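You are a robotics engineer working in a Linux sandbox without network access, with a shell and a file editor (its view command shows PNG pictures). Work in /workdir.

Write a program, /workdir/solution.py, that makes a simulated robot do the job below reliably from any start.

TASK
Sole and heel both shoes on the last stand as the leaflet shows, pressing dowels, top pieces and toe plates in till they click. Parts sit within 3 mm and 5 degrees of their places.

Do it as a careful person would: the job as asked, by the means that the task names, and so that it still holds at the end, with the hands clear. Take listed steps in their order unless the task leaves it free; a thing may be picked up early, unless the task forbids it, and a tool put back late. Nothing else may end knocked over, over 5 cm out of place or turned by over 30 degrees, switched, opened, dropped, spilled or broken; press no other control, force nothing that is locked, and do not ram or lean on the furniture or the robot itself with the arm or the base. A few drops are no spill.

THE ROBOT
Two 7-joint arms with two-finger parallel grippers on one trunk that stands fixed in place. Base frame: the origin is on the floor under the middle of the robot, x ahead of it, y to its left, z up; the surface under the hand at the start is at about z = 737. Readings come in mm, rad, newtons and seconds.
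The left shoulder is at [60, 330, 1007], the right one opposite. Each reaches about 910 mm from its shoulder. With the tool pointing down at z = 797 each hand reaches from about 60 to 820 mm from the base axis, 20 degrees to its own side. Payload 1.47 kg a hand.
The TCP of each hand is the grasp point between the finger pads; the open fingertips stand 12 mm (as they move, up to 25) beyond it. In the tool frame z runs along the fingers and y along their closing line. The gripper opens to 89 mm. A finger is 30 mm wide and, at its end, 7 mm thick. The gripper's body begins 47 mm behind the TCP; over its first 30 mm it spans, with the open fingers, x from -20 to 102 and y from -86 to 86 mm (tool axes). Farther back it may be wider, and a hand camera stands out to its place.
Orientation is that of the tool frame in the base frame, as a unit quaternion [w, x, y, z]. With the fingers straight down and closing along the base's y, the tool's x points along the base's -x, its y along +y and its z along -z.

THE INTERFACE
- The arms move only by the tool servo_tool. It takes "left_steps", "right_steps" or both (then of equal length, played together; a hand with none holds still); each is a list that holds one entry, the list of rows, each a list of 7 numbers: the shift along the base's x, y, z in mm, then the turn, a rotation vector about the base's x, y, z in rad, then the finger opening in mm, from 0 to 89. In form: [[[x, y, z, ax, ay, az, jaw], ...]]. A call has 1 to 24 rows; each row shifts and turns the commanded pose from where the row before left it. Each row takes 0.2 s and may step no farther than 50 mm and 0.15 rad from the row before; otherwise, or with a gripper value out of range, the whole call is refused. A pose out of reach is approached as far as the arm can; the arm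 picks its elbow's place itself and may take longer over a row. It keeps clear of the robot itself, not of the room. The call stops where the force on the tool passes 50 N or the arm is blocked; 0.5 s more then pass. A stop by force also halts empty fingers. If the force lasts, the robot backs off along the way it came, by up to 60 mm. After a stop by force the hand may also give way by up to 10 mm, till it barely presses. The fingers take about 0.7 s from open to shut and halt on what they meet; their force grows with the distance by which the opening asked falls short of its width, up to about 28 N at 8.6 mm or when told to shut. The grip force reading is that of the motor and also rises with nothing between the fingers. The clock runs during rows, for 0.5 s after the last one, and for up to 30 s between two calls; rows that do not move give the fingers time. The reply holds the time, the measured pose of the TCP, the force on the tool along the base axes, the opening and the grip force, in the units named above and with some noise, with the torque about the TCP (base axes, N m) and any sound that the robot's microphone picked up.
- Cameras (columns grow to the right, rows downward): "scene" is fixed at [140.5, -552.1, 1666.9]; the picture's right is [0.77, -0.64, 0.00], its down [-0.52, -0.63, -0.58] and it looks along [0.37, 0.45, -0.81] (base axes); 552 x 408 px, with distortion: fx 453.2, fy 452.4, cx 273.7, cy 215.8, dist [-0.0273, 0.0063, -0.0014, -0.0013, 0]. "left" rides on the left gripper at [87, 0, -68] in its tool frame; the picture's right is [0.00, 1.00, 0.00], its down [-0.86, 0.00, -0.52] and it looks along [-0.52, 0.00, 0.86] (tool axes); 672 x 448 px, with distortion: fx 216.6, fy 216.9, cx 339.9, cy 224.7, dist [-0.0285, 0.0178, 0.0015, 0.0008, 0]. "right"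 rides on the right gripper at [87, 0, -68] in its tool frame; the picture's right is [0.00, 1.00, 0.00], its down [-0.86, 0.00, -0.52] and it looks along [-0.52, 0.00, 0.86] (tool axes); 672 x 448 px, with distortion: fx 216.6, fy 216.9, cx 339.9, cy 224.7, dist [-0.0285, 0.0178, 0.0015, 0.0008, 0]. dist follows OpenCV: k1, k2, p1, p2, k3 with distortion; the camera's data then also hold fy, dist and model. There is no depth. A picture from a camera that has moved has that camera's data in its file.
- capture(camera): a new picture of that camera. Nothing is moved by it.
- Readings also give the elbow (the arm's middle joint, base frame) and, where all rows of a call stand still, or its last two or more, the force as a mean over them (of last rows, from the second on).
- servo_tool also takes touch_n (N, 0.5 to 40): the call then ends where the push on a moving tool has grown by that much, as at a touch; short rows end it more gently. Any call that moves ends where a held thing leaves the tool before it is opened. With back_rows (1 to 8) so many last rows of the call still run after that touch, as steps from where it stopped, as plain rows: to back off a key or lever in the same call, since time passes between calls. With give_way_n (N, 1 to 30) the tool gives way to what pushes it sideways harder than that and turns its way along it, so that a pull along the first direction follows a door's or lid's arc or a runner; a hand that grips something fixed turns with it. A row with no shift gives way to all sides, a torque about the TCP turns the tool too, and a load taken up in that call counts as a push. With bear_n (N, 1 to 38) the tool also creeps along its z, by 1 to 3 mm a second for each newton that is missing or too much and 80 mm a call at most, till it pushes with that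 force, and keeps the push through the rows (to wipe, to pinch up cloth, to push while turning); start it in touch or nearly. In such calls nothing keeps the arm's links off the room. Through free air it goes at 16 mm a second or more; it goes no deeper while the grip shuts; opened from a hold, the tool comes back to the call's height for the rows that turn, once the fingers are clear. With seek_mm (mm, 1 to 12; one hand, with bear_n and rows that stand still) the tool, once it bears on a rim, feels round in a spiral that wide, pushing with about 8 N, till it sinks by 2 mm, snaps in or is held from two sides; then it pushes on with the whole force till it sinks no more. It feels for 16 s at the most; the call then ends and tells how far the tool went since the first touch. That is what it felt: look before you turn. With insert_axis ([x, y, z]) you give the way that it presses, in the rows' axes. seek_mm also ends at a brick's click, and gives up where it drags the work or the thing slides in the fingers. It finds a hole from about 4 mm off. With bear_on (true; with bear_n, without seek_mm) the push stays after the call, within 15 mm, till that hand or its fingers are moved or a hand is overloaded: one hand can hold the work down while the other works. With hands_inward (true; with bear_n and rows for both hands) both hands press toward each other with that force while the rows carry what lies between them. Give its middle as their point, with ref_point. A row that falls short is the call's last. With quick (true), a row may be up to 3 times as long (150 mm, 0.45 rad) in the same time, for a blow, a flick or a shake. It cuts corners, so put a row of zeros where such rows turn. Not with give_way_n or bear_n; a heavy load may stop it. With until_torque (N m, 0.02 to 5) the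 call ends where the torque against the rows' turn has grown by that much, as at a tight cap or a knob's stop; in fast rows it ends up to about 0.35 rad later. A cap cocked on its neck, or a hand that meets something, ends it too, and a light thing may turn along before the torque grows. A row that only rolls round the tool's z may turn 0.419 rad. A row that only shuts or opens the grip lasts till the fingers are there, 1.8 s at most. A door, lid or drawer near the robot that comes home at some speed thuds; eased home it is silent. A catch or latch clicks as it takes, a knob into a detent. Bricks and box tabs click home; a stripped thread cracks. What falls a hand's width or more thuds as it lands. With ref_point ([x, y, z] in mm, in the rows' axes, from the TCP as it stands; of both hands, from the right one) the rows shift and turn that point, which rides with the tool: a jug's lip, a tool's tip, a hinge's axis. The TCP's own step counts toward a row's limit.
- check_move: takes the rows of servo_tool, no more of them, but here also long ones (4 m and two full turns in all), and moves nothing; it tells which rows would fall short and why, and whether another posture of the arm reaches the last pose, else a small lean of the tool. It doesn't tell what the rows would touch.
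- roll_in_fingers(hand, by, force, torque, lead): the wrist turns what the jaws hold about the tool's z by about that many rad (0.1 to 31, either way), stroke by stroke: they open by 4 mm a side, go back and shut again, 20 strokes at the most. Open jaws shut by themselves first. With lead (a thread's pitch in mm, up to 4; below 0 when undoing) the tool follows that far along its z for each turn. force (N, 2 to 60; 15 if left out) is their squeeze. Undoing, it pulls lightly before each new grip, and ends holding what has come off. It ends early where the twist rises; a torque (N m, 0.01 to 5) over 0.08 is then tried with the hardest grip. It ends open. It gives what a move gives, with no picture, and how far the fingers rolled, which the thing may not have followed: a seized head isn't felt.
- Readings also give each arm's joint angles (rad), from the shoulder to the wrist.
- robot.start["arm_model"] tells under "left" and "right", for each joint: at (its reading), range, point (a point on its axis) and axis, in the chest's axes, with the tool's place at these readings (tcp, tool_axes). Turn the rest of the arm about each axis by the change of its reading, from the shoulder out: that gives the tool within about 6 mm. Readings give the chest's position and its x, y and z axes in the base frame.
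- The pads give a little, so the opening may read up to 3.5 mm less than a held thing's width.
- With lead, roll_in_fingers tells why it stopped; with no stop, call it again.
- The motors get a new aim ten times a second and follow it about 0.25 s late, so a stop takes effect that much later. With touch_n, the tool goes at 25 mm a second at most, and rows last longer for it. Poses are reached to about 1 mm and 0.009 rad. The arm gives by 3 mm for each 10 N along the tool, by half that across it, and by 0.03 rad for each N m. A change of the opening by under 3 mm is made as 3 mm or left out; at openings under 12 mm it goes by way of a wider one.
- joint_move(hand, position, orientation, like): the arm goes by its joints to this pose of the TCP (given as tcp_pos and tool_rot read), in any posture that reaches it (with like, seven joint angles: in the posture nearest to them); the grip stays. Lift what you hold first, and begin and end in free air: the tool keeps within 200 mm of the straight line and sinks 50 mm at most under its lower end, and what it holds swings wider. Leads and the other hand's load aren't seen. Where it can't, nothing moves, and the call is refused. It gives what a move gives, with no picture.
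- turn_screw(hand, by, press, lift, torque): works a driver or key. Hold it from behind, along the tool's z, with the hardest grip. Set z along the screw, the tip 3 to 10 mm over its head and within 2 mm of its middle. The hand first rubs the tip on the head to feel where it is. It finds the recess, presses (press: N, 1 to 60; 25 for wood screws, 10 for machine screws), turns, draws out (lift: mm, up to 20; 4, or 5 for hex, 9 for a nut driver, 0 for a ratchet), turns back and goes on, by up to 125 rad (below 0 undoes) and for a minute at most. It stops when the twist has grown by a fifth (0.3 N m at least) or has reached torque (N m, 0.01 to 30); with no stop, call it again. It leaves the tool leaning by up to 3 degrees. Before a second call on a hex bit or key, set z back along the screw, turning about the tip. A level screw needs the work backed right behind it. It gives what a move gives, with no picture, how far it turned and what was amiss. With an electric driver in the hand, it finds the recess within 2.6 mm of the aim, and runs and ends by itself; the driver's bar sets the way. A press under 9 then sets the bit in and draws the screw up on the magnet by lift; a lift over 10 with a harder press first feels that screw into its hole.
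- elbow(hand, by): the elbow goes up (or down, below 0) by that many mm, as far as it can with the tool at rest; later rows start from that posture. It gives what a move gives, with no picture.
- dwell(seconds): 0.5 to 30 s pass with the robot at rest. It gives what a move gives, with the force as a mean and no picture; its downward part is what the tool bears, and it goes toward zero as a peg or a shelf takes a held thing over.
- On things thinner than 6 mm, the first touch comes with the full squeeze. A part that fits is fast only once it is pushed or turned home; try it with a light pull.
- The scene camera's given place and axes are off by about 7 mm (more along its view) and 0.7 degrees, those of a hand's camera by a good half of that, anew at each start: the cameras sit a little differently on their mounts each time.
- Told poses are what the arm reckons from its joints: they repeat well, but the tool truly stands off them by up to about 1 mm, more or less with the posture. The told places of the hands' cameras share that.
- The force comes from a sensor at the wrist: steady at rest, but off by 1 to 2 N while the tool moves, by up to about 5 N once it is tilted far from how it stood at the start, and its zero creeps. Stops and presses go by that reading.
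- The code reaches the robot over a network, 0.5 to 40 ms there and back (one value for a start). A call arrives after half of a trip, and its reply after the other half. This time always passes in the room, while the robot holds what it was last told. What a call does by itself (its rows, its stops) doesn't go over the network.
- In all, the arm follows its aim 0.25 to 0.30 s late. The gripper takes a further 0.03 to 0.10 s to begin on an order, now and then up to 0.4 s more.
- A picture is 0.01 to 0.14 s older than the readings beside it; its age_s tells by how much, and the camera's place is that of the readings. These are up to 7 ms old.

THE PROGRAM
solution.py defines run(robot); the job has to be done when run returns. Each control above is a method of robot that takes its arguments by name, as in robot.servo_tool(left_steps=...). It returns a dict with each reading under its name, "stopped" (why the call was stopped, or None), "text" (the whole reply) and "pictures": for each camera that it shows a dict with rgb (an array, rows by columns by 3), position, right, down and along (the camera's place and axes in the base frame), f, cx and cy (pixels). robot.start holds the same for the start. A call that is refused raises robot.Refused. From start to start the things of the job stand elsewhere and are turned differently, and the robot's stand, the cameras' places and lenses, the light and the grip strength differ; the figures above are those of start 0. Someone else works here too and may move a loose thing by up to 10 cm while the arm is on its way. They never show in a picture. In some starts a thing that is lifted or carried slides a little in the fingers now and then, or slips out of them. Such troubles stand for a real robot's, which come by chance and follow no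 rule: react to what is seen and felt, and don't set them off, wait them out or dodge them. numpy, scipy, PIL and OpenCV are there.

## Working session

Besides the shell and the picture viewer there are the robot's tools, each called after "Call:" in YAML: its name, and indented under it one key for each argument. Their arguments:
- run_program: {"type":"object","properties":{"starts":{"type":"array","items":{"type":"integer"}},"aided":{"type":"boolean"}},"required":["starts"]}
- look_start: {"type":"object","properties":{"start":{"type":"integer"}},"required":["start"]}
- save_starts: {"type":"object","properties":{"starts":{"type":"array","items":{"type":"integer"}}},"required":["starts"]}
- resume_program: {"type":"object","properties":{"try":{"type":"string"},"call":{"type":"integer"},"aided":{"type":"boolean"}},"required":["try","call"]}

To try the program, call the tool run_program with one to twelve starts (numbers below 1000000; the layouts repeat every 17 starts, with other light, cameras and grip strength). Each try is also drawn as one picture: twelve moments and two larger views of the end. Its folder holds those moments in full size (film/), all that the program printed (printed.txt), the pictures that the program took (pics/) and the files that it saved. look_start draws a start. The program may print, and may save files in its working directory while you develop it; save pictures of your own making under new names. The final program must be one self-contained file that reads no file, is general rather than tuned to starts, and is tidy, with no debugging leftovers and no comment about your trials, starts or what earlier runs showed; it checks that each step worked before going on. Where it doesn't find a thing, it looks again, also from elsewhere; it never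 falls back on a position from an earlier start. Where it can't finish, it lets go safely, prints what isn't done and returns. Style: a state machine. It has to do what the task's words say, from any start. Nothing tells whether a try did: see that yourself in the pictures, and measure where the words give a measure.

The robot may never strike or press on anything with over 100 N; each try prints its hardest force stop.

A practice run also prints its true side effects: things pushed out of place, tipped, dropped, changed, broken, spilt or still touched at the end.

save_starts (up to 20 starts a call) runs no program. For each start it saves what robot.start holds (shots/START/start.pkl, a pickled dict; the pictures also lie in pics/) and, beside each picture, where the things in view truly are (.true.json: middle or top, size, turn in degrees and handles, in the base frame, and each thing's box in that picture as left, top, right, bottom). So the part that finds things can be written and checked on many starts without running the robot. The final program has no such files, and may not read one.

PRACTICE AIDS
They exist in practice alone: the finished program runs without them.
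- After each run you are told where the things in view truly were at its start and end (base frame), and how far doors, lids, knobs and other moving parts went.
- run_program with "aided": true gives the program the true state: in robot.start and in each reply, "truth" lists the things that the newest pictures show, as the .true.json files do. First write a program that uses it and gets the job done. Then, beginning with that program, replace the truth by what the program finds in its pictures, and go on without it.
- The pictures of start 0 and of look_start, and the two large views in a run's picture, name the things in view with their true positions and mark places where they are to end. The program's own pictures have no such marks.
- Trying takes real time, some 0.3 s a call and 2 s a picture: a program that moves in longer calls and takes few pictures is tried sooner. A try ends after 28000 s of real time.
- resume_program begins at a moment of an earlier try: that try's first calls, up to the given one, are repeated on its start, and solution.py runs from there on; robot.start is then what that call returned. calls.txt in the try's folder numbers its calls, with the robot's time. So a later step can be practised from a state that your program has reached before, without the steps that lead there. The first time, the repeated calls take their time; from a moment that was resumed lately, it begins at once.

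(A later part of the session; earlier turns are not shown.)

```bash
cd /workdir && cat src/f_job.py
```

```text
# ---------------------------------------------------------------- the job

# A step of the leaflet on one shoe: the part's place in the shoe's axes, how far it slides along
# its z to get there, and whether it has to click.
Step = namedtuple("Step", "side shape place entry clicks")

# Where to look for a missing part: a point in the stand's axes, and the camera's lean from there.
SEARCH_ROUND = [
    ((130, 90, -115), (0, 1.2)), ((130, -90, -115), (0, -1.2)), ((60, 450, -115), (0, 0)),
    ((60, -450, -115), (0, 0)), ((300, 130, -115), (0, 0)), ((260, -200, -115), (0, 0)),
    ((-40, 200, -115), (0, 0)), ((-40, -200, -115), (0, 0)), ((270, 420, -115), (0, 0)),
    ((220, -450, -115), (0, 0)), ((-40, 0, -115), (-0.4, 0)), ((210, 0, -115), (0.7, 0)),
    ((100, 0, 12), (0, 0)), ((130, 280, -110), (0, 0)), ((110, -280, -110), (0, 0))]
MOST_SETBACKS = 13                        # in any one step


def leaflet_steps():
    """Every step, on both shoes before the next; the shoes take turns to be first."""

    def stages(side):
        toe = frame(TOE_HOLE[0], MIRROR[side] * TOE_HOLE[1], RISE + 9)
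        return [[Step(side, SHANK, frame(87, 0, rise(87), pitch=-SLOPE), 3.5, False)],
                [Step(side, CORKS[side], frame(z=RISE), 4.0, False)],
                [Step(side, DOWEL, frame(x, 0, 7), 13.0, True) for x in DOWEL_HOLES],
                [Step(side, SOLES[side], frame(z=5), 27.0, False)],
                [Step(side, DARK_LIFT, frame(z=11), 22.0, False)],
                [Step(side, PALE_LIFT, frame(z=17), 16.0, False)],
                [Step(side, DARK_LIFT, frame(z=23), 10.0, False)],
                [Step(side, TOP_PIECE, frame(z=32), 4.5, True)],
                [Step(side, TOE_PLATE, toe, 12.0, True)]]

    steps = []
    for number, (right, left) in enumerate(zip(stages("right"), stages("left"))):
        steps += left + right if number % 2 else right + left
    return steps


class Job:
    """The state machine: each state is a method that returns the next state."""

    def __init__(self, robot):
        self.link = Link(robot)
        self.arms = {side: Arm(self.link, side) for side in ("left", "right")}
        self.steps = leaflet_steps()
        self.bench = self.arm = self.hold = None
        self.errand = None                # what is to be done with the part once it is gripped
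        self.held = None                  # the pose of the part in the tool's axes
        self.place = None                 # where it is to be inserted, in the shoe's axes
        self.target = None                # the same in the base frame, as last seen
        self.failures = []                # the hold of each setback in this step
        self.visited = []                 # the eye points from which its part has been looked for
        self.unsurveyed = []              # the sides of the bench that have to be looked over
        self.wary = False                 # whether the last way was barred
        self.presses = 0

    def run(self, state):
        while state:
            try:
                state = state()
            except Setback as setback:
                print("Setback:", setback)
                state = self.recover

    # -- helpers

    @property
    def step(self):
        return self.steps[0]

    @property
    def part(self):
        return self.hold.part

    @property
    def shoe(self):
        return shoe_on(self.arm.stand, self.step.side)

    @property
    def normal(self):
        return (self.shoe @ self.step.place)[:3, 2]

    @property
    def entry(self):
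        """The pose down to which the part is brought in the fingers."""
        return self.shoe @ self.step.place @ frame(z=min(self.step.entry, 7) - 1)

    @property
    def soled(self):
        return any(part.shape is SOLES[self.step.side] for part in self.bench.fitted)

    def loose(self, shape):
        return [part for part in self.bench.loose if part.shape is shape]

    def missing(self):
        """The shapes of which fewer are known than needed."""
        needed = [step.shape for step in self.steps]
        return [shape for shape in dict.fromkeys(needed) if len(self.loose(shape)) < needed.count(shape)]

    def holding(self):
        """Whether the part is in the fingers; in a makeshift grip it may have turned to a narrower side."""
        if self.held is None:
            return False
        grip = self.hold.grip
        return (grip.width - 5.5 if grip.at else 3) < self.arm.opening < grip.width + 3.5

    def times_failed(self, hold):
        """How often this hold has failed in this step; another by the same grip counts as half."""
        return sum(1 if (other.arm, other.manner[:2]) == (hold.arm, hold.manner[:2]) else 0.5
                   for other in self.failures if other and other.grip[:3] == hold.grip[:3])

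    def travel(self, goal, step=32.0):
        """Take the hand to a pose by a free way; where it can't get there, take it back."""
        arm, carrying = self.arm, self.held is not None
        load = apply(self.held, self.part.shape.cloud[::3]) if carrying else None
        obstacles = self.bench.obstacles(self.part if carrying else None)
        start = arm.tool
        for _ in range(3):
            arm.aim = arm.tool
            poses, tight = route(arm, goal, obstacles, load)
            if tight: print("tight")  # DEBUG
            stopped = arm.move(poses, step, rest=1, **({"touch_n": 10} if tight or self.wary else {}))
            push = arm.reading("contact_force")
            self.wary = bool(stopped) or norm(push) > 8
            if norm(push) > 8:
                arm.move([shifted(arm.tool, 15 * unit(push))])
                raise Setback("the hand has met something")
            if step > 30:
                arm.raise_elbow()
            if stopped and "fell short" not in stopped:
                raise Setback(stopped)
            if arm.miss(goal) < 8:
                return
        arm.move(route(arm, start, obstacles, load)[0], touch_n=6)
        arm.move([arm.within_reach(shifted(arm.tool, max((arm.rest - arm.tool)[2, 3], 0) * UP))], touch_n=6)
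        if clearance(arm, arm.tool, arm.jaw, obstacles, load) > 70:
            arm.unwind()
        raise Setback("the arm does not get there")

    def use(self, arm):
        """Bring the other arm to rest, and this one into an easy posture if it has wound itself up."""
        if self.arm not in (None, arm):
            self.travel(self.arm.rest)
        self.arm = arm
        if abs(arm.joints[[0, 2, 4]]).max() > 110:
            self.travel(arm.rest)
            arm.unwind()

    def look(self):
        return self.arm.look(self.bench.fixtures())

    def scan(self, point, distance, direction=UP):
        """Two views of a point from either side of a direction, or none where the arm can't."""
        arm = self.arm
        aside = unit(np.cross(UP, point - arm.shoulder + 1e4 * direction))
        tools = [viewpoint(arm, point, point + distance * unit(direction + way * aside),
                           self.bench.obstacles()) for way in (-0.25, 0.25)]
        if any(tool is None for tool in tools):
            return []
        arm.jaw, views = WIDE_OPEN, []
        for tool in sorted(tools, key=lambda t: norm(t[:3, 3] - arm.tool[:3, 3])):
            self.travel(tool)
            views.append(self.look())
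        return views

    def next_lookout(self):
        """The point and the eye of the next look for the step's part: leads first, then a round."""
        bench, shape = self.bench, self.step.shape
        known = [part for part in bench.loose + bench.fitted if part.shape is shape]
        leads = ((lead.point, lead.point + lead.distance * open_side(lead.point, bench.fixtures()))
                 for lead in bench.leads if lead.shape is shape
                 and all(norm(lead.point - part.centre) > 25 for part in known))
        rounds = (apply(bench.stand, [point, point + distance * unit(np.r_[lean, 1.0])])
                  for distance in (230, 300) for point, lean in SEARCH_ROUND)
        for point, eye in itertools.chain(leads, rounds):
            if all(norm(eye - other) > 45 for other in self.visited):
                return point, eye
        return None

    def errands(self, part):
        """What may be done with a part, the shortest detour first: its cost, its kind and the ways."""
        shape, entry, arms, obstacles = part.shape, self.entry, self.arms.values(), self.bench.obstacles(part)
        takes = takes_by(shape.grips, arms, part)
        if self.step.entry <= 4 and shape.apart(part.pose, self.shoe @ self.step.place) < 3.5:
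            raised = ways_to_hold(takes, Part(shape, entry), obstacles, [entry])
            yield 0, "press", (hold._replace(part=part) for hold in raised)
        yield 0, "insert", ways_to_hold(takes, part, obstacles, [entry])
        if shape is not DOWEL:
            rolled = takes_by(shape.grips, arms, part, (-7, -4, 4, 7))
            yield 40, "insert", ways_to_hold(rolled, part, obstacles, [entry])
        if shape not in SOLES.values():
            ball, heel = self.shoe @ frame(160, 0, RISE + 5 * self.soled), self.shoe @ frame(16, 0, 32)
            stops = stopovers(arms, part, obstacles, entry, [ball, heel] if shape is TOE_PLATE else [ball])
            takes += takes_by(END_GRIPS.get(shape, []), arms, part)
            yield 120, "set down", ways_to_hold(takes, part, obstacles, stops)
            if shape is TOE_PLATE:
                askew = [entry @ frame(yaw=yaw) for yaw in range(45, 360, 45)]
                yield 180, "insert", ways_to_hold(takes, part, obstacles, askew)
            takes = list(makeshift_takes(arms, part, obstacles))
            yield 180, "set down", ways_to_hold(takes, part, obstacles, stops)
            rest = min(shape.rests, key=lambda pitch: tilt_of(part.pose @ frame(pitch=-pitch)))
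            stops = [shifted(shape.lying(ball, yaw, rest), 4 * UP) for yaw in range(0, 360, 45)]
            yield 280, "set down", ways_to_hold(takes, part, obstacles, stops)
        if isinstance(shape, Sheet):
            yield 280, "slide", ways_to_slide(arms, part, obstacles, entry)
        for other in self.bench.neighbours(part):
            yield 330, "set down", ways_to_hold(takes_by(other.shape.grips, arms, other), other,
                                                self.bench.obstacles(other), self.bench.free_spots(other))

    def seen_shoe(self, view, pose):
        """The shoe's pose as a view shows it, in which the part is at the given pose."""
        side, soled = self.step.side, self.soled
        view.hide([apply(pose, self.part.shape.cloud)])
        mark, offset = (SOLES[side], frame(z=5)) if soled else (SHOES[side], frame())
        seen = surest(fit(mark, [view], self.shoe @ offset @ frame(yaw=yaw), [1, 1, 0.6, 0.2, 0.2, 1 if soled else 0.3], 3)
                      for yaw in ((0, -1.5, 1.5) if soled else (0,)))
        return seen.pose @ inverse(offset) if seen.quality > 0.75 and seen.seen > 0.2 else self.shoe

    def lose_part(self):
        """Forget where the part is, and look for it first where it may have fallen."""
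        bench, part = self.bench, self.part
        if self.held is not None:
            part.pose, self.held = self.arm.tool @ self.held, None
        high, low = np.r_[part.centre[:2], bench.stand[2, 3] + 15], np.r_[part.centre[:2], bench.level + 12]
        leads = [Lead(part.shape, low, 200), Lead(part.shape, low, 290)]
        if part.centre[2] > high[2] - 30 and bench.fixtures().distance(high[None]) < 60:
            leads.insert(0, Lead(part.shape, high, 170))
        bench.loose.remove(part)
        bench.leads, self.visited = leads + bench.leads, []

    def let_go(self):
        self.part.pose, self.held = self.arm.tool @ self.held, None
        self.arm.let_go(self.hold.opening)
        self.arm.draw_back(self.hold.grip.bite + 16)

    def lay_down(self, pose):
        """Bring the part over a pose, lower it till it touches, and let it go."""
        arm, goal = self.arm, pose @ inverse(self.held)
        self.travel(arm.within_reach(shifted(goal, 30 * UP)))
        arm.settle(shifted(goal, 20 * UP), touch_n=4)
        arm.move([shifted(goal, -8 * UP)], step=1.5, touch_n=4)
        self.let_go()

    # -- states

    def find_stand(self):
        """Find the shoes in the hand cameras' pictures; where they don't show, look from elsewhere."""
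        sightings = []
        for arm in self.arms.values():
            if self.failures:
                shift = [220 + 25 * len(self.failures), 130 * MIRROR[arm.side], 80]
                arm.move(arm.sweep(arm.tool, shifted(DOWN, arm.shoulder + shift)), rest=1)
            view = arm.look()
            plane = frame(550, 0, arm.shoulder[2] - 140)
            sightings += [fit(STAND, [view], guess, [20, 20, 15, 0.7, 0.7, 8], 14)
                          for guess in sheet_guesses(STAND, view, plane, 330, np.arange(0, 360, 6), 2)]
        best = surest(sightings)
        if best is None or best.quality < 0.65:
            raise Setback("the shoes are not in sight")
        self.bench = Bench(frame(*best.pose[:3, 3], yaw_of(best.pose)))
        for arm in self.arms.values():
            arm.room = self.bench.fixtures()
        self.arm = self.arms["right"]
        return self.calibrate

    def calibrate(self):
        """Look at the shoes from four sides and touch one, to learn how the camera truly sits."""
        arm = next(arm for arm in self.arms.values() if arm.stand is None)
        self.use(arm)
        stand, sightings = self.bench.stand, []
        bearing = np.degrees(np.arctan2(*(stand[:3, 3] - arm.shoulder)[1::-1]))
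        arm.jaw = WIDE_OPEN
        for x, y, twist, pitch in ((20, 80, 100, 0), (160, 60, 0, -25), (90, 0, -100, -20), (20, -10, 0, 0)):
            point = apply(shoe_on(stand, arm.side), (x, MIRROR[arm.side] * y, 0))
            tool = frame(yaw=bearing + MIRROR[arm.side] * twist, pitch=pitch) @ DOWN
            self.travel(arm.within_reach(shifted(tool, point - apply(tool, (10, 0, 125)))))
            view = arm.look()
            seen = fit(STAND, [view], stand, [15, 15, 15, 1, 1, 3], 16)
            seen = fit(STAND, [view], seen.pose, [15, 15, 15, 1, 1, 3], 5)
            if seen.quality > 0.7:
                sightings.append((view, find_edges(view, STAND, seen.pose, 2)))
        if len(sightings) < 3:
            raise Setback("the shoes are not seen well enough")
        arm.fix, stand = calibrate(sightings, arm.fix, stand, None)
        self.bench.stand = stand
        arm.jaw = 0.0
        touch = frame(*apply(shoe_on(stand, arm.side), (15, 0, tip_reach(0))), bearing) @ DOWN
        self.travel(shifted(touch, 9 * UP))
        touched = arm.move([shifted(touch, -8 * UP)], step=1.2, touch_n=3)
        felt = arm.tool[2, 3] - tip_reach(0)
        arm.draw_back(40)
        if not touched:
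            raise Setback("the shoe is not felt where it is seen")
        arm.fix, arm.stand = calibrate(sightings, arm.fix, stand, felt)
        self.bench.stand = arm.stand
        self.unsurveyed.append(arm.side)
        return self.find

    def survey(self):
        """Find the leaflet, the mat and the parts on one side of the bench."""
        side, bench = self.unsurveyed.pop(), self.bench
        self.use(self.arms[side])
        point = apply(bench.stand, (120, -MIRROR[side] * 290, RAIL_HEIGHT - SHOE_HEIGHT))
        views = self.scan(point, 310)
        if views:
            bench.note_leaflet(views)
            bench.note_parts({shape for shape, _ in mat_places(side)} - {DOWEL}, views, point, 330)
            bench.note_mat(side)
            bench.note_parts([DOWEL, TOE_PLATE], views, point, 330)
        return self.find

    def find(self):
        if self.unsurveyed:
            return self.survey
        if any(arm.stand is None for arm in self.arms.values()):
            return self.calibrate
        if self.step.shape in self.missing() and self.next_lookout():
            return self.search
        return self.plan if self.loose(self.step.shape) else self.give_up

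    def search(self):
        point, eye = self.next_lookout()
        self.visited.append(eye)
        self.use(min(self.arms.values(), key=lambda arm: norm(eye - arm.shoulder)))
        views = self.scan(point, norm(eye - point), unit(eye - point))
        if views:
            self.bench.follow_mats(views)
            self.bench.note_parts(self.missing(), views, point, 200, strayed=True)
        return self.find

    def plan(self):
        """Choose a part, where to bring it and how to hold it."""
        shape, bench = self.step.shape, self.bench
        parts = self.loose(shape)
        parts = [part for part in parts if part.centre[2] > bench.level + 80] or parts
        best, self.hold = np.inf, None
        for part in parts:
            for detour, errand, holds in self.errands(part):
                for hold in holds if detour < best else []:
                    cost = detour + hold.cost + 40 * self.times_failed(hold)
                    if cost < best:
                        best, self.hold, self.errand = cost, hold, errand
                if best < detour + 110:
                    break
        if self.hold is None:
            for part in parts:
                bench.loose.remove(part)
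                bench.leads.insert(0, Lead(shape, part.centre, 150))
            raise Setback(f"there is no way to take the {shape.name}")
        self.part.pose = self.hold.pick
        self.place = self.step.place @ inverse(self.entry) @ self.hold.put
        self.use(self.hold.arm)
        return self.approach

    def approach(self):
        """Look at the part from beside its grip and from just over it."""
        arm, hold, part = self.arm, self.hold, self.part
        obstacles, beside = self.bench.obstacles(part), lookout(hold, self.bench.obstacles())
        if beside is None:
            views = self.scan(part.centre, 170, open_side(part.centre, obstacles)) or [self.look()]
        else:
            arm.jaw = hold.opening
            self.travel(beside)
            views = [arm.look(obstacles)]
        seen = fit(part.shape, views, part.pose, [5, 5, 2, 1, 1, 8], 5)
        if seen.quality > 0.6:
            arm.jaw = hold.opening
            self.travel(arm.within_reach(seen.pose @ hold.tool @ frame(z=-hold.grip.bite - 14)), step=14)
            closer = fit_resting(part.shape, views + [arm.look(obstacles)], seen.pose, 3)
            seen = seen if seen.quality > 0.8 and 0.4 < closer.quality < seen.quality - 0.17 else closer
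        if seen.quality <= 0.6:
            self.lose_part()
            raise Setback(f"the {part.shape.name} is not where it was")
        part.pose = seen.pose
        if angle_between(seen.pose[:3, 2], hold.pick[:3, 2]) > 20:
            self.hold = None
            raise Setback(f"the {part.shape.name} does not lie as it seemed to")
        self.hold, self.target, self.presses = hold._replace(pick=seen.pose), self.shoe @ self.place, 0
        return {"slide": self.slide, "press": self.inspect}.get(self.errand, self.grasp)

    def grasp(self):
        arm, hold = self.arm, self.hold
        if arm.settle(hold.pick @ hold.tool, touch_n=5) and arm.miss(hold.pick @ hold.tool) > 0.6 * hold.grip.bite:
            arm.draw_back(10)
            raise Setback("the fingers do not get round the part")
        self.held = inverse(arm.tool) @ hold.pick
        self.held[1, 3] = inverse(hold.tool)[1, 3]
        arm.grip(hold.grip.width if hold.grip.at else 0)
        if self.holding():
            arm.move(way_to_lift(arm, self.part, self.bench), step=8)
        if not self.holding():
            raise Setback("the grip has missed")
        return self.carry

    def slide(self):
        """Push the part along the bench with shut fingers; its mat may be dragged along."""
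        arm, hold, part, bench = self.arm, self.hold, self.part, self.bench
        way = (part.shape.centre(hold.put) - part.centre) * [1, 1, 0]
        arm.grip(0)
        if arm.move([hold.pick @ hold.tool], step=2, touch_n=3):
            arm.draw_back(1)
        arm.move([shifted(arm.aim, way)], step=3, touch_n=10)
        arm.draw_back(20)
        part.pose = shifted(part.pose, way)
        for side, mat in bench.mats.items():
            if norm(mat[:3, 3] - part.centre) < 220 + part.shape.radius:
                bench.loose = [other for other in bench.loose
                               if other is part or abs(apply(inverse(mat), other.centre)).max() > 165]
                self.unsurveyed.append(side)
        return self.start_afresh

    def carry(self):
        if self.errand != "insert":
            return self.set_down
        over = shifted(self.shoe @ self.place, (self.step.entry + 16) * self.normal)
        self.travel(self.arm.within_reach(over @ inverse(self.held)))
        return self.align

    def set_down(self):
        self.lay_down(self.hold.put)
        return self.start_afresh

    def start_afresh(self):
        if self.part.shape is self.step.shape:
            self.lose_part()
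        self.hold = None
        return self.recover

    def align(self):
        """See how the part sits in the fingers and where its place is, in one picture."""
        arm, shape = self.arm, self.part.shape
        view = self.look()
        if not self.holding():
            raise Setback(f"the {shape.name} has left the fingers")
        if shape is not DOWEL:
            pose, axes = arm.tool @ self.held, arm.tool[:3, :3]
            firm = fit(shape, [view], pose, [0.15, 0.05, 0.15, 0.2, 0.2, 0.6], 1.5, axes)
            slid = surest(fit(shape, [view], shifted(pose, axes @ shift), [4, 0.3, 1.5, 1, 6, 3], 7, axes)
                          for shift in ((0, 0, 0), (0, 0, 3), (-5, 0, 2), (5, 0, 2)))
            seen = firm if firm.quality > slid.quality - 0.12 else slid
            if seen is slid: print("slid", shape.centre(slid.pose) - shape.centre(pose), turn_vector(slid.pose @ inverse(pose)))  # DEBUG
            if seen.quality < 0.5:
                raise Setback(f"the {shape.name} sits badly in the fingers")
            self.held = inverse(arm.tool) @ seen.pose
        self.target = self.seen_shoe(view, arm.tool @ self.held) @ self.place
        return self.insert

    def insert(self):
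        """Lower the part into its place; feel round for the hole where it stays on the rim."""
        arm, step, normal = self.arm, self.step, self.normal
        goal = self.target @ inverse(self.held)
        pegged, enough = step.entry > 4, 7.3 if step.shape is DOWEL else 3.0

        def short():
            return (arm.tool - goal)[:3, 3] @ normal

        def stuck():
            return pegged and short() > enough and self.holding()

        self.link.clicks = 0
        arm.settle(shifted(goal, (step.entry + 2.5) * normal), touch_n=6)
        arm.move([shifted(goal, (step.entry - 5) * normal)], step=1, touch_n=4)
        for _ in range(2):
            if stuck():
                arm.move([shifted(goal, -3 * normal)], step=2, touch_n=8)
        if stuck() and short() < step.entry - 2 and step.shape is TOE_PLATE:
            goal = self.shoe @ self.place @ inverse(self.held)    # the pin draws the sole's toe along
            arm.move([shifted(goal, (short() + 1) * normal), shifted(goal, -3 * normal)], step=1, touch_n=8)
            print("drawn", round(short(), 1))  # DEBUG
        if stuck() and short() < step.entry - 2:
            print("wiggle", round(short(), 1))  # DEBUG
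            arm.bear(11)
            arm.bear(1)
        if stuck() and short() > step.entry - 6:
            print("seek", round(short(), 1))  # DEBUG
            arm.move([], rest=3, bear_n=10, seek_mm=5 if short() > step.entry - 2 else 2, insert_axis=(-normal).tolist())
            arm.bear(1)
        print("short", self.part.shape.name, round(short(), 1))  # DEBUG
        if not self.holding() or short() > (0.75 * step.entry if pegged else step.entry + 4):
            arm.draw_back(step.entry + 10)
            raise Setback(f"the {step.shape.name} does not go in")
        return self.release

    def release(self):
        part = self.part
        self.let_go()
        if part.shape is not DOWEL:
            return self.inspect
        if self.hold.grip is not DOWEL.grips[0]:
            part.pose = self.target
            holds = ways_to_hold(takes_by(DOWEL.grips[:1], [self.arm], part), part, self.bench.fixtures(), [part.pose])
            self.hold = min(holds, key=lambda hold: hold.cost, default=self.hold)
            self.target = DOWEL.twin_near(self.target, self.hold.put)
        return self.press

    def inspect(self):
        """See where the part has come to lie; one that lies far off is taken up again."""
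        part, shape = self.part, self.part.shape
        if shape is TOE_PLATE:
            views = self.scan(part.centre, 150) or [self.look()]
            seen = surest(fit(shape, views, self.target @ frame(z=1, yaw=yaw), [2, 2, 2, 0.3, 0.3, 10], 4)
                          for yaw in (0, -15, 15))
        else:
            views = [self.look()]
            seen = fit(shape, views, self.target, [3, 3, 2, 0.3, 0.3, 4], 5)
        self.target = shape.twin_near(self.seen_shoe(views[-1], seen.pose) @ self.step.place, seen.pose)
        print("seen", round(seen.quality, 2), shape.centre(seen.pose) - shape.centre(self.target), turn_vector(seen.pose @ inverse(self.target)))  # DEBUG
        if seen.quality < (0.78 - 0.04 * len(self.failures) if shape is TOE_PLATE else 0.5) and not self.link.clicks:
            self.lose_part()
            raise Setback(f"the {shape.name} is not in its place")
        part.pose = seen.pose
        askew = abs(yaw_of(inverse(self.target) @ seen.pose))
        if shape is TOE_PLATE and askew > 2.0 + 0.3 * len(self.failures):
            self.hold = None
            raise Setback(f"the {shape.name} sits askew")
        return self.press

    def press(self):
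        """Press the part home with the fingertips, and feel how high it stands."""
        arm, part, hold, clicks = self.arm, self.part, self.hold, self.step.clicks
        spread = 0.0 if clicks else max(hold.grip.width - 18, 0)
        home = self.target @ tool_on(part.shape, hold.grip._replace(width=spread, bite=0.1), hold.manner._replace(roll=0))

        def height():
            return (arm.tool - home)[:3, 3] @ self.normal

        if height() < 8:
            arm.draw_back(14 - height())
        arm.jaw = spread
        if arm.miss(home) > 35 or norm(turn_vector(home @ inverse(arm.tool))) > 15:
            self.travel(arm.within_reach(shifted(home, 18 * UP)))
        arm.move([shifted(home, 14 * UP)], rest=4)
        arm.aim = blend(arm.aim, arm.tool, 0.8)
        arm.move([shifted(home, -6 * UP)], step=2, touch_n=4)
        print("before", round(height(), 1))  # DEBUG
        if clicks and height() > -2:
            arm.push_till_click()
            if arm.load: print("pressed", self.link.clicks, arm.load, round(height(), 1))  # DEBUG
        elif height() > 1.2:
            dragged = self.target @ inverse(part.pose) @ arm.tool
            dragged = shifted(dragged, (arm.tool - dragged)[2, 3] * UP)
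            spiral = [shifted(dragged, apply(frame(yaw=yaw), (1.5 + yaw / 340, 0, 0))) for yaw in range(0, 720, 45)]
            arm.load = 3 + 4 * self.presses
            arm.move([dragged, *spiral, dragged], step=3, bear_n=arm.load, insert_axis=[0, 0, -1])
            print("rubbed", round(height(), 1))  # DEBUG
        felt = height()
        arm.draw_back(14)
        if (self.link.clicks and felt < 2.2) if clicks else felt < 1.2:
            return self.next_step
        self.presses += 1
        if felt < -2:
            self.lose_part()
        if felt < -2 or self.presses > 2:
            raise Setback(f"the {part.shape.name} does not go home")
        arm.jaw = hold.opening
        arm.move([arm.within_reach(shifted(home, 22 * UP))], rest=3)
        return self.press if part.shape is DOWEL else self.inspect

    def next_step(self):
        self.part.pose = self.shoe @ self.step.place
        self.bench.loose.remove(self.part)
        self.bench.fitted.append(self.part)
        self.steps.pop(0)
        self.hold, self.failures, self.visited = None, [], []
        return self.find if self.steps else self.finish

    def recover(self):
        """Go on from where a setback has left things."""
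        self.failures.append(self.hold)
        if len(self.failures) > MOST_SETBACKS:
            return self.give_up
        if self.holding():
            if sum(other is self.hold for other in self.failures) > 1:
                self.hold, self.errand = self.hold._replace(put=self.hold.pick), "set down"
            return self.carry
        if self.held is not None:
            self.let_go()
            self.lose_part()
        self.hold = None
        return self.find if self.bench else self.find_stand

    def give_up(self):
        print("Not done:", ", ".join(f"{step.shape.name} ({step.side} shoe)" for step in self.steps))
        if self.holding():
            with contextlib.suppress(Setback):
                self.lay_down(self.hold.pick)
        if self.holding():
            with contextlib.suppress(Setback):
                self.arm.aim = self.arm.tool
                self.arm.move([shifted(self.arm.tool, -200 * UP)], step=4, touch_n=4)
                self.let_go()
        return self.finish

    def finish(self):
        with contextlib.suppress(Setback):
            if self.arm:
                self.travel(self.arm.rest)
        return None


def run(robot):
    job = Job(robot)
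    job.run(job.find_stand)
```

```bash
cd /workdir && cat src/e_bench.py
```

```text
# ---------------------------------------------------------------- the bench, and planning on it

LEANS = (0, 8, -8, 16, -16, 24, -24, 32, -32, 40, -40, 48, -48, 56, -56)
LOOKOUTS = ((-45, 55, -55), (-45, -55, -55), (0, 55, -70), (0, -55, -70), (-60, 0, -90), (0, 0, -70))

# How the tool sits on a grip: at the part's underside or not, turned about its z, leaning about
# the closing line, and rolled so that one finger reaches deeper than the other.
Manner = namedtuple("Manner", "under turn lean roll", defaults=[0])
# An arm's grip on a part, with the tool's pose in the part's axes.
Take = namedtuple("Take", "arm grip manner tool")
# A way to move a part: a take, the opening with which to come and go, and the part's pose where
# it is picked and where it is put.
Hold = namedtuple("Hold", "cost part arm grip manner tool opening pick put")
# Where a part of some shape may lie, and from how far to look there.
Lead = namedtuple("Lead", "shape point distance")


class Part:
    def __init__(self, shape, pose):
        self.shape, self.pose = shape, pose

    @property
    def centre(self):
        return self.shape.centre(self.pose)


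def shoe_on(stand, side):
    return stand @ frame(y=-MIRROR[side] * SHOE_SPACING / 2)


class Bench:
    """Where things are, as far as they have been seen."""

    def __init__(self, stand):
        self.stand, self.leaflet, self.mats = stand, None, {}
        self.loose, self.fitted, self.leads = [], [], []

    @property
    def level(self):
        return self.stand[2, 3] - SHOE_HEIGHT

    def boxes(self):
        foot = self.stand @ frame(z=-SHOE_HEIGHT)
        boxes = [box(foot, *corners) for corners in ROOM_BLOCKS]
        for side in MIRROR:
            shoe = shoe_on(self.stand, side)
            boxes += sole_boxes(shoe, MIRROR[side], 32)
            boxes += [box(shoe, (x0, -y, -10), (x1, y, -depth)) for x0, x1, y, depth in SHOE_BLOCKS]
        for side, mat in self.mats.items():
            boxes += [box(mat, (x0, MIRROR[side] * y0, -20), (x1, MIRROR[side] * y1, z))
                      for x0, x1, y0, y1, z in MAT_BLOCKS]
        if self.leaflet is not None:
            boxes.append(box(self.leaflet, LEAFLET.low - 12 * UP, LEAFLET.high))
        return boxes + [b for part in self.fitted for b in part.shape.boxes(part.pose)]

    def fixtures(self):
        return Obstacles(self.boxes())

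    def obstacles(self, but=None):
        return Obstacles(self.boxes() + [b for part in self.loose if part is not but
                                         for b in part.shape.boxes(part.pose)])

    def landmarks(self):
        """All the things whose outlines are known."""
        return (self.loose + self.fitted + [Part(SHOES[side], shoe_on(self.stand, side)) for side in MIRROR]
                + [Part(MAT, mat @ frame(z=MAT.thick)) for mat in self.mats.values()]
                + [Part(FOOT, self.stand @ frame(z=FOOT.thick - SHOE_HEIGHT))])

    def neighbours(self, part):
        """The loose sheets that lie close by a part, the nearest first."""
        gaps = {other: Obstacles(other.shape.boxes(other.pose)).distance(apply(part.pose, part.shape.cloud)).min()
                for other in self.loose if other is not part and isinstance(other.shape, Sheet)}
        return sorted((other for other in gaps if gaps[other] < 35), key=gaps.get)

    def free_spots(self, part):
        """The nearest poses on the open bench in which a part may be laid."""
        shape, obstacles = part.shape, self.obstacles()
        spots = apply(self.stand, grid(range(0, 400, 30), range(-540, 541, 30), (-SHOE_HEIGHT,)))
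        poses = (shape.lying(frame(*spot), yaw_of(part.pose) + yaw, 0)
                 for spot in sorted(spots, key=lambda spot: norm(spot - part.centre)) for yaw in (0, -90, 90))
        return list(itertools.islice((pose for pose in poses
                                      if obstacles.distance(apply(pose, shape.cloud) + 30 * UP).min() > 29.5
                                      and apply(inverse(self.stand) @ pose, shape.cloud)[:, 0].min() > -50), 40))

    def by_colour(self, shape, views, near, radius):
        """Sightings of the things of a shape that stand out by their colour round a point."""
        if isinstance(shape, Solid):
            fixtures = self.fixtures()
            for spot in solid_spots(shape, views):
                for guess in solid_guesses(shape, views, spot) if norm((spot - near)[:2]) < radius else []:
                    seen = fit_resting(shape, views, guess, 3)
                    if (fixtures.distance(apply(seen.pose, shape.core)).min() > -3
                            and apply(seen.pose, shape.cloud)[:, 2].min() > self.level - 5):
                        yield seen._replace(quality=seen.quality + 0.4 * (cover(shape, views, seen.pose) - 0.5))
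            return
        plane = frame(*near[:2], near[2] + shape.thick / 2)
        for view in views:
            for guess in sheet_guesses(shape, view, plane, radius, np.arange(0, 360, 10), 3):
                guess = fit(shape, [view], guess, [15, 15, 12, 4, 4, 15], shape.radius / 8 + 2)
                if guess.quality > 0.35:
                    yield fit_resting(shape, views, fit(shape, views, guess.pose, [15] * 6, 5).pose, 3)

    def by_traces(self, shape, views, near, radius):
        """Sightings of a strayed part, which may lie anyhow and on anything; doubtful ones become leads."""
        obstacles = self.obstacles()
        traces = [Traces(shape, view, self.landmarks(), obstacles) for view in views]
        traced = [fit_resting(shape, views, guess, 3) for guess in traced_guesses(shape, traces, near, radius)]
        for seen in sorted([*self.by_colour(shape, views, near, radius), *traced], key=lambda s: s.quality):
            contours = [shape.contour(view, seen.pose) for view in views]
            support = [trace.support(apply(seen.pose, points), normal)
                       for trace, (points, normal, _) in zip(traces, contours)]
            quality = 0.35 * seen.quality + 0.65 * np.array(support) + 0.03 * ((tilt_of(seen.pose) + 1) % 90 < 2)
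            gap, point = obstacles.distance(apply(seen.pose, shape.cloud)).min(), shape.centre(seen.pose)
            rests = gap < 22 and obstacles.distance(apply(seen.pose, shape.core)).min() > -8
            expected = norm(point - near) < 8 or norm(point - near) < 22 and point[2] > self.stand[2, 3]
            plain = seen.seen > 0.55 and seen.quality > (0.8 if expected else 0.92) and shape not in SOLES.values()
            if rests and (plain or quality.mean() > (0.6 if expected else 0.72)):
                yield seen._replace(quality=quality.mean())
            elif quality.max() > (0.6 if rests else 0.68):
                self.leads.insert(0, Lead(shape, point, 160))

    def locate(self, shape, views, near, radius, strayed):
        """The things of a shape that a pair of views shows round a point, the surest first."""
        if strayed and shape is not TOE_PLATE:
            sightings = self.by_traces(shape, views, near, radius)
        else:
            sightings = (s for s in self.by_colour(shape, views, near, radius) if s.quality > 0.78 and s.seen > 0.4)
        found = []
        for sighting in sorted(sightings, key=lambda s: -s.quality):
            part = Part(shape, sighting.pose)
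            part.q = sighting.quality, sighting.seen  # DEBUG
            if all(norm(part.centre - other.centre) > 20 for other in found):
                found.append(part)
        return found

    def note_parts(self, shapes, views, near, radius, strayed=False):
        """Add the parts that the views show, and leads to small ones that they only hint at."""

        def distinct(part, other):
            small = isinstance(part.shape, Solid) and isinstance(other.shape, Solid)
            return norm(part.centre - other.centre) > (4 if strayed and part.shape is not other.shape else
                                                       20 if small else 5 if other in self.fitted else 14)

        for view in views if strayed and self.leaflet is not None else []:
            view.hide([apply(self.leaflet, LEAFLET.cloud)])
        for shape in sorted(shapes, key=lambda s: -s.radius):
            for view in views:
                view.obstacles = self.obstacles() if strayed or isinstance(shape, Solid) else self.fixtures()
            for part in self.locate(shape, views, near, radius, strayed):
                if all(distinct(part, other) for other in self.loose + self.fitted):
                    self.loose.append(part)
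            if shape is TOE_PLATE:
                self.leads += [Lead(shape, point, 180) for view in views
                               for point in patches(shape, view) if norm(point - near) < radius]

    def note_mat(self, side):
        """Find a mat from the parts on their rests; its empty rests are leads."""

        def empty(mat):
            places = [(shape, shape.centre(mat @ pose)) for shape, pose in mat_places(side)]
            return [Lead(shape, point, 200) for shape, point in places
                    if not any(part.shape is shape and norm(part.centre - point) < 9 for part in self.loose)]

        mats = [part.pose @ inverse(pose) for part in self.loose
                for shape, pose in mat_places(side) if shape is part.shape]
        mats = [frame(*mat[:2, 3], self.level, yaw_of(mat)) for mat in mats]
        mat = min(mats, key=lambda m: len(empty(m)), default=None)
        if mat is not None and len(empty(mat)) < 6:
            self.mats[side] = mat
            self.leads += empty(mat)

    def follow_mats(self, views):
        """Where a mat has been nudged, its parts have gone with it."""
        for view in views:
            view.obstacles = None
        for side, mat in self.mats.items():
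            top = mat @ frame(z=MAT.thick)
            still, seen = (fit(MAT, views, top, [far, far, 0.3, 0.1, 0.1, far / 4], far) for far in (1, 25))
            if seen.seen > 0.25 and seen.quality > max(0.5, still.quality + 0.2) and MAT.apart(seen.pose, top) > 5:
                for part in self.loose:
                    if abs(apply(inverse(mat), part.centre) / (155, 155, 60)).max() < 1:
                        part.pose = seen.pose @ inverse(top) @ part.pose
                self.mats[side] = frame(*seen.pose[:2, 3], self.level, yaw_of(seen.pose))
                print("mat moved", (seen.pose - top)[:3, 3], round(still.quality, 2), round(seen.quality, 2))  # DEBUG

    def note_leaflet(self, views):
        seen = fit(LEAFLET, views, leaflet_guess(views, self.level), [20, 20, 2, 2, 2, 6], 20)
        if seen.quality > 0.7 and seen.seen > 0.25:
            self.leaflet = seen.pose


def clearance(arm, tool, opening, obstacles, load=None):
    """The least gap between the obstacles and the hand with its load (points in the tool's axes)."""
    middles, radii = arm.balls(tool, opening)
    gap = (obstacles.distance(middles) - radii).min()
    return gap if load is None else min(gap, obstacles.distance(apply(tool, load)).min())


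def route(arm, goal, obstacles, load):
    """The lowest way to the goal that clears the obstacles, and whether it is a tight one."""

    def gaps(poses):
        """The positions along a path, and the room that the hand has at each."""
        path = [blend(a, b, share) for a, b in zip(poses, poses[1:])
                for share in np.linspace(0, 1, int(norm(b[:3, 3] - a[:3, 3]) / 15) + 2)[1:]]
        room = [min(clearance(arm, pose, opening, obstacles, load), arm.leeway(pose)) for pose in path]
        return np.array(path)[:, :3, 3], np.array(room)

    def margin(poses, wanted=14):
        """How much room is to spare along a path; less is wanted near its ends."""
        positions, room = gaps(poses)
        near_ends = np.min(end_room.clip(max=6) - 2 + 0.08 * norm(positions[:, None] - ends), 1)
        return np.min(room - near_ends.clip(max=wanted))

    def way_out(pose):
        """The pose, or the nearest one beside or behind it, from which the hand can rise."""
        ways = [-pose[:3, 2]] + [apply(frame(yaw=yaw), (1, 0, 0.05)) for yaw in range(0, 360, 45)]
        choices = []
        for shift in [0] + [far * way for far in (25, 55, 90, 140) for way in ways]:
            beside = arm.within_reach(shifted(pose, shift)) if choices else pose
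            choices.append((margin([pose, beside, raised(beside, pose[2, 3] + 200)], 5), beside))
            if choices[-1][0] >= 0:
                break
        return max(choices, key=lambda choice: choice[0])[1]

    def raised(pose, z):
        return arm.within_reach(shifted(pose, max(z - pose[2, 3], 0) * UP))

    start, opening = arm.tool, arm.jaw if load is None else arm.opening
    first, last = start, goal
    ends, end_room = (values[[0, -1]] for values in gaps([start, start, goal]))
    best = arm.sweep(start, goal)
    spare = margin([start] + best)
    if spare < 0:
        first, last = way_out(start), way_out(goal)
        for z in max(start[2, 3], goal[2, 3]) + np.arange(0, 230, 25):
            over = raised(first, z)
            path = [first, over] + arm.sweep(over, raised(last, z)) + [last, goal]
            room = margin([start] + path)
            if room > min(spare + 1.5, 0):
                best, spare = path, room
            if spare >= 0 or z > arm.shoulder[2] + 60:
                break
    return best, first is not start or last is not goal or gaps([start] + best)[1].min() < 4


def way_to_lift(arm, part, bench):
    """The poses by which to lift a gripped part: straight up, unless something hangs over it."""

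    def room(poses):
        drawn, lifted = poses
        path = [blend(drawn, lifted, share) for share in (0.15, 0.3, 0.45, 0.6, 0.8, 1)]
        caught = above and Obstacles(above).distance(np.concatenate([apply(pose, load) for pose in path])).min() < 0
        hand = [clearance(arm, pose, arm.opening, obstacles) for pose in poses]
        return min(2, hand[1], hand[0] + 4 if drawn is not tool else 2) - 4 * bool(caught)

    tool, obstacles = arm.tool, bench.obstacles(part)
    load = apply(inverse(tool) @ part.pose, part.shape.cloud)
    above = [b for other in bench.loose if other.centre[2] > part.centre[2] + 4 for b in other.shape.boxes(other.pose)]
    way = unit(np.cross(UP, tool[:3, 1]))
    starts = [tool] + [shifted(tool, far * way + UP) for far in (12, -12, 24, -24, 36, -36, 50, -50)]
    return max(([drawn, arm.within_reach(shifted(drawn @ frame(z=-back), up * UP))]
                for drawn in starts for back, up in ((0, 30), (15, 18), (30, 6), (0, 8))[:4 if drawn is tool else 3]), key=room)


def open_side(point, obstacles):
    """The direction, as near the vertical as may be, from which what is round a point is in sight."""
    points = point + grid((-25, 0, 25), (-25, 0, 25), (14,))
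    directions = [apply(frame(yaw=yaw, pitch=lean), UP) for lean in (0, 20, 35, 50) for yaw in range(0, 360, 45)]
    return min(directions, key=lambda direction: np.sum(obstacles.free_share(point + 180 * direction, points) < 1))


def viewpoint(arm, point, eye, obstacles):
    """The easiest pose of the tool in which its camera looks at a point from about eye."""
    choices = []
    for yaw, off, lift in itertools.product(range(0, 360, 30), (10, 25, 40), (0, 50, 100)):
        tool = frame(yaw=yaw) @ DOWN
        sight = apply(tool @ frame(pitch=-off), UP)
        tool = turned(tool, swing(sight, point - eye - lift * UP), np.zeros(3))
        wanted = shifted(tool, eye + lift * UP - apply(tool, CAMERA))
        tool = arm.within_reach(wanted)
        cost = (arm.strain(tool) + 0.5 * (2 * abs(off - 25) + lift + norm(tool[:3, 3] - wanted[:3, 3]))
                + 0.3 * (180 - tilt_of(tool)) + 0.05 * abs(arm.twist(tool) - arm.twist(arm.tool)))
        choices.append((cost, tool))
    for cost, tool in sorted(choices, key=lambda c: c[0]):
        if cost < np.inf and clearance(arm, tool, WIDE_OPEN, obstacles) > 20:
            return tool
    return None


def lookout(hold, obstacles):
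    """A free pose of the tool beside a hold, from which the part is in sight, if there is one."""
    arm, points = hold.arm, apply(hold.pick, hold.part.shape.inner)
    for room, shift in itertools.product((10, 4), LOOKOUTS):
        tool = arm.within_reach(hold.pick @ hold.tool @ frame(*shift))
        if (arm.strain(tool) < np.inf and clearance(arm, tool, hold.opening, obstacles) > room
                and np.mean(obstacles.free_share(apply(tool, CAMERA), points) > 0.9) > 0.7):
            return tool
    return None


@functools.lru_cache(maxsize=None)
def tool_on(shape, grip, manner):
    """The tool's pose in a part's axes for a grip."""
    rotation = frame(pitch=manner.lean) @ DOWN
    pad = apply(rotation, grid(np.arange(-15, 15.1), (0,), tip_reach(grip.width) - np.arange(0, 38, 0.5)))
    depth = pad[:, 2].min() + grip.bite - pad[:, 2]
    middle = pad[(depth > 0) & (depth < shape.thick), 0].mean()
    face = frame(*grip.at, pitch=grip.pitch) @ (shape.overturn if manner.under else frame())
    sunk = abs(np.sin(np.radians(manner.roll))) * grip.width / 2
    return (face @ frame(z=-sunk, yaw=grip.yaw - 90 + manner.turn, roll=manner.roll)
            @ shifted(rotation, [-middle, 0, -grip.bite - pad[:, 2].min()]))


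def takes_by(grips, arms, part, rolls=(0,)):
    """All the ways in which the tools can sit on these grips of a part."""
    under = all(tilt_of(part.pose @ twin) > 110 for twin in part.shape.twins)
    manners = [Manner(under, *angles) for angles in itertools.product((0, 180), LEANS, rolls)]
    return [Take(arm, grip, manner, tool_on(part.shape, grip, manner))
            for arm, grip, manner in itertools.product(arms, grips, manners)]


def makeshift_takes(arms, part, obstacles):
    """Takes of a part that lies in a tight place: good enough to move it, but not to fit it."""
    points = apply(part.pose, part.shape.cloud)

    def pinch(yaw, lean, roll, aside, bite):
        """The tool's pose, and the line between the two points of contact in its axes."""
        attitude = frame(yaw=yaw, roll=roll) @ frame(pitch=lean) @ DOWN
        local = points @ attitude[:3, :3]
        a, b = (np.average(local, 0, np.exp(5 * (y - y.max()))) for y in (-local[:, 1], local[:, 1]))
        depth = max(a[2], b[2]) + bite - tip_reach(min(b[1] - a[1], WIDE_OPEN))
        return attitude @ frame((a[0] + b[0]) / 2 + aside, (a[1] + b[1]) / 2, depth), b - a

    def trouble(x, arm):
        tool, line = pinch(*x)
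        posture, skew = arm.posture(tool), angle_between(line, np.array([0, 1, 0]))
        gap = min(clearance(arm, shifted(tool, 2.5 * UP), min(line[1] + more, WIDE_OPEN), obstacles)
                  for more in (0, 13))
        excess = (3 - gap, 3 * (posture.stretch - FULL_STRETCH + 0.5), 22 - posture.bend, line[1] - 72,
                  abs(posture.twist) - 150, 15 - posture.berth, 0.5 * (skew - 25), abs(x[3]) + abs(line[0]) / 2 - 13.5)
        return 10 * np.maximum(excess, 0).sum() + 0.5 * skew + abs(x - [0, 0, 0, 0, 4]) @ [0, 0.3, 0.5, 0.7, 3]

    bounds = np.array([(-270, 270), (-60, 60), (-15, 15), (-13, 13), (2.5, 8)])
    tries = grid(range(-180, 180, 10), range(-45, 46, 15), (0,), (-12, 0, 12), (3,)).reshape(12, -1, 5)
    for arm in arms:
        key = functools.partial(trouble, arm=arm)
        for x in sorted((min(sector, key=key) for sector in tries), key=key)[:6]:
            best = minimize(trouble, x, (arm,), "Nelder-Mead", bounds=bounds, options={
                "maxfev": 350, "initial_simplex": np.r_[[x], x - np.diag(np.where(x > bounds.mean(1), 1, -1) * [5, 7, 3, 4, 1])]})
            tool, line = pinch(*best.x)
            if best.fun < 100:
                grip = Grip(None, round(best.x[0] % 360 / 45), 0, line[1], 6.0, best.fun)
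                yield Take(arm, grip, Manner(False, 0, 0), inverse(part.pose) @ tool)


def ways_to_hold(takes, part, obstacles, puts):
    """The ways to bring a part, by one of the takes, to one of the poses puts."""

    def easiest(poses, opening):
        choices = [(np.inf, None)]
        for pose in (pose @ twin for pose in poses for twin in (shape.twins if grip.width else [frame()])):
            tilt = 180 - tilt_of(pose @ tool)
            strain = arm.strain(pose @ tool) if tilt < 66 else np.inf
            if strain == np.inf:
                continue
            gap = min(clearance(arm, shifted(pose @ tool, 2.5 * UP), jaw, obstacles) for jaw in (opening, grip.width))
            if gap > -1.5:
                room = clearance(arm, pose @ tool @ frame(z=-14), opening, obstacles)
                slant = angle_between(apply(pose @ tool, CAMERA) - shape.centre(pose), UP)
                choices.append((strain + 0.3 * tilt + max(0, 10 - 10 * gap, 25 - 120 * gap) + 4 * max(0, 8 - room)
                                + 0.6 * max(0, slant - 55), pose))
        return min(choices, key=lambda choice: choice[0])

    shape = part.shape
    for arm, grip, manner, tool in takes:
        for spare, risk in ((8 if shape in SOLES.values() else 13, 0), (6, 30)):
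            opening = grip.width + spare
            pick_cost, pick = easiest([part.pose], opening)
            if pick is not None:
                break
        put_cost, put = easiest([] if pick is None else puts, opening)
        if put is not None:
            cost = (grip.cost + risk + 0.6 * abs(manner.lean) + 3 * abs(manner.roll) + pick_cost + put_cost
                    + 0.1 * abs(part.centre[1] - put[1, 3])
                    + 0.08 * (abs(part.centre[1] - arm.shoulder[1]) + abs(put[1, 3] - arm.shoulder[1])))
            yield Hold(cost, part, arm, grip, manner, tool, opening, pick, put)


def cost_to_fit(arms, part, obstacles, entry):
    holds = ways_to_hold(takes_by(part.shape.grips, arms, part), part, obstacles, [entry])
    return min((hold.cost for hold in holds), default=np.inf)


def stopovers(arms, part, obstacles, entry, spots):
    """The poses in which to set a part down on one of the spots, so that it is then easy to fit."""
    shape = part.shape
    rest, *others = {TOE_PLATE: (49, 62, 75), DOWEL: (90,)}.get(
        shape, (0, 70, -70) if tilt_of(part.pose) > 90 else (0,))
    choices = []
    for spot in spots:
        costs = [cost_to_fit(arms, Part(shape, shape.lying(spot, yaw, rest)), obstacles, entry)
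                 for yaw in range(-15, 330, 30)]
        choices += zip(np.maximum(costs, np.roll(costs, -1)), itertools.repeat(spot), range(0, 360, 30))
    least = min(cost for cost, _, _ in choices)
    return [shifted(shape.lying(spot, yaw, pitch), 8 * (shape is TOE_PLATE) * UP)
            for cost, spot, yaw in choices if cost < least + 45 for pitch in (rest, *others)]


def ways_to_slide(arms, part, obstacles, entry):
    """The ways to push a sheet by its edge, with shut fingers, to where it is easy to take."""
    shape = part.shape
    for yaw in range(0, 360, 90):
        way, aside = frame(yaw=yaw)[:3, :2].T
        pose = shifted(part.pose, 40 * (part.pose[:3, :3] @ way) * [1, 1, 0])
        if (obstacles.distance(apply(pose, shape.cloud) + 5 * UP).min() < -3
                or cost_to_fit(arms, Part(shape, pose), obstacles, entry) > 130):
            continue
        for off in (0, -0.16, 0.16):
            edge = shape.rim[np.argmin(unit(shape.rim - shape.middle - off * shape.radius * aside) @ way)]
            paddle = Grip(tuple(edge - 17 * way), yaw + 90, 0, 0.0, shape.thick + 1.5, 100 * abs(off))
            takes = [take for take in takes_by([paddle], arms, part)
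                     if 0 <= (-take.manner.lean if take.manner.turn else take.manner.lean) <= 32]
            yield from ways_to_hold(takes, part, obstacles, [pose])
```

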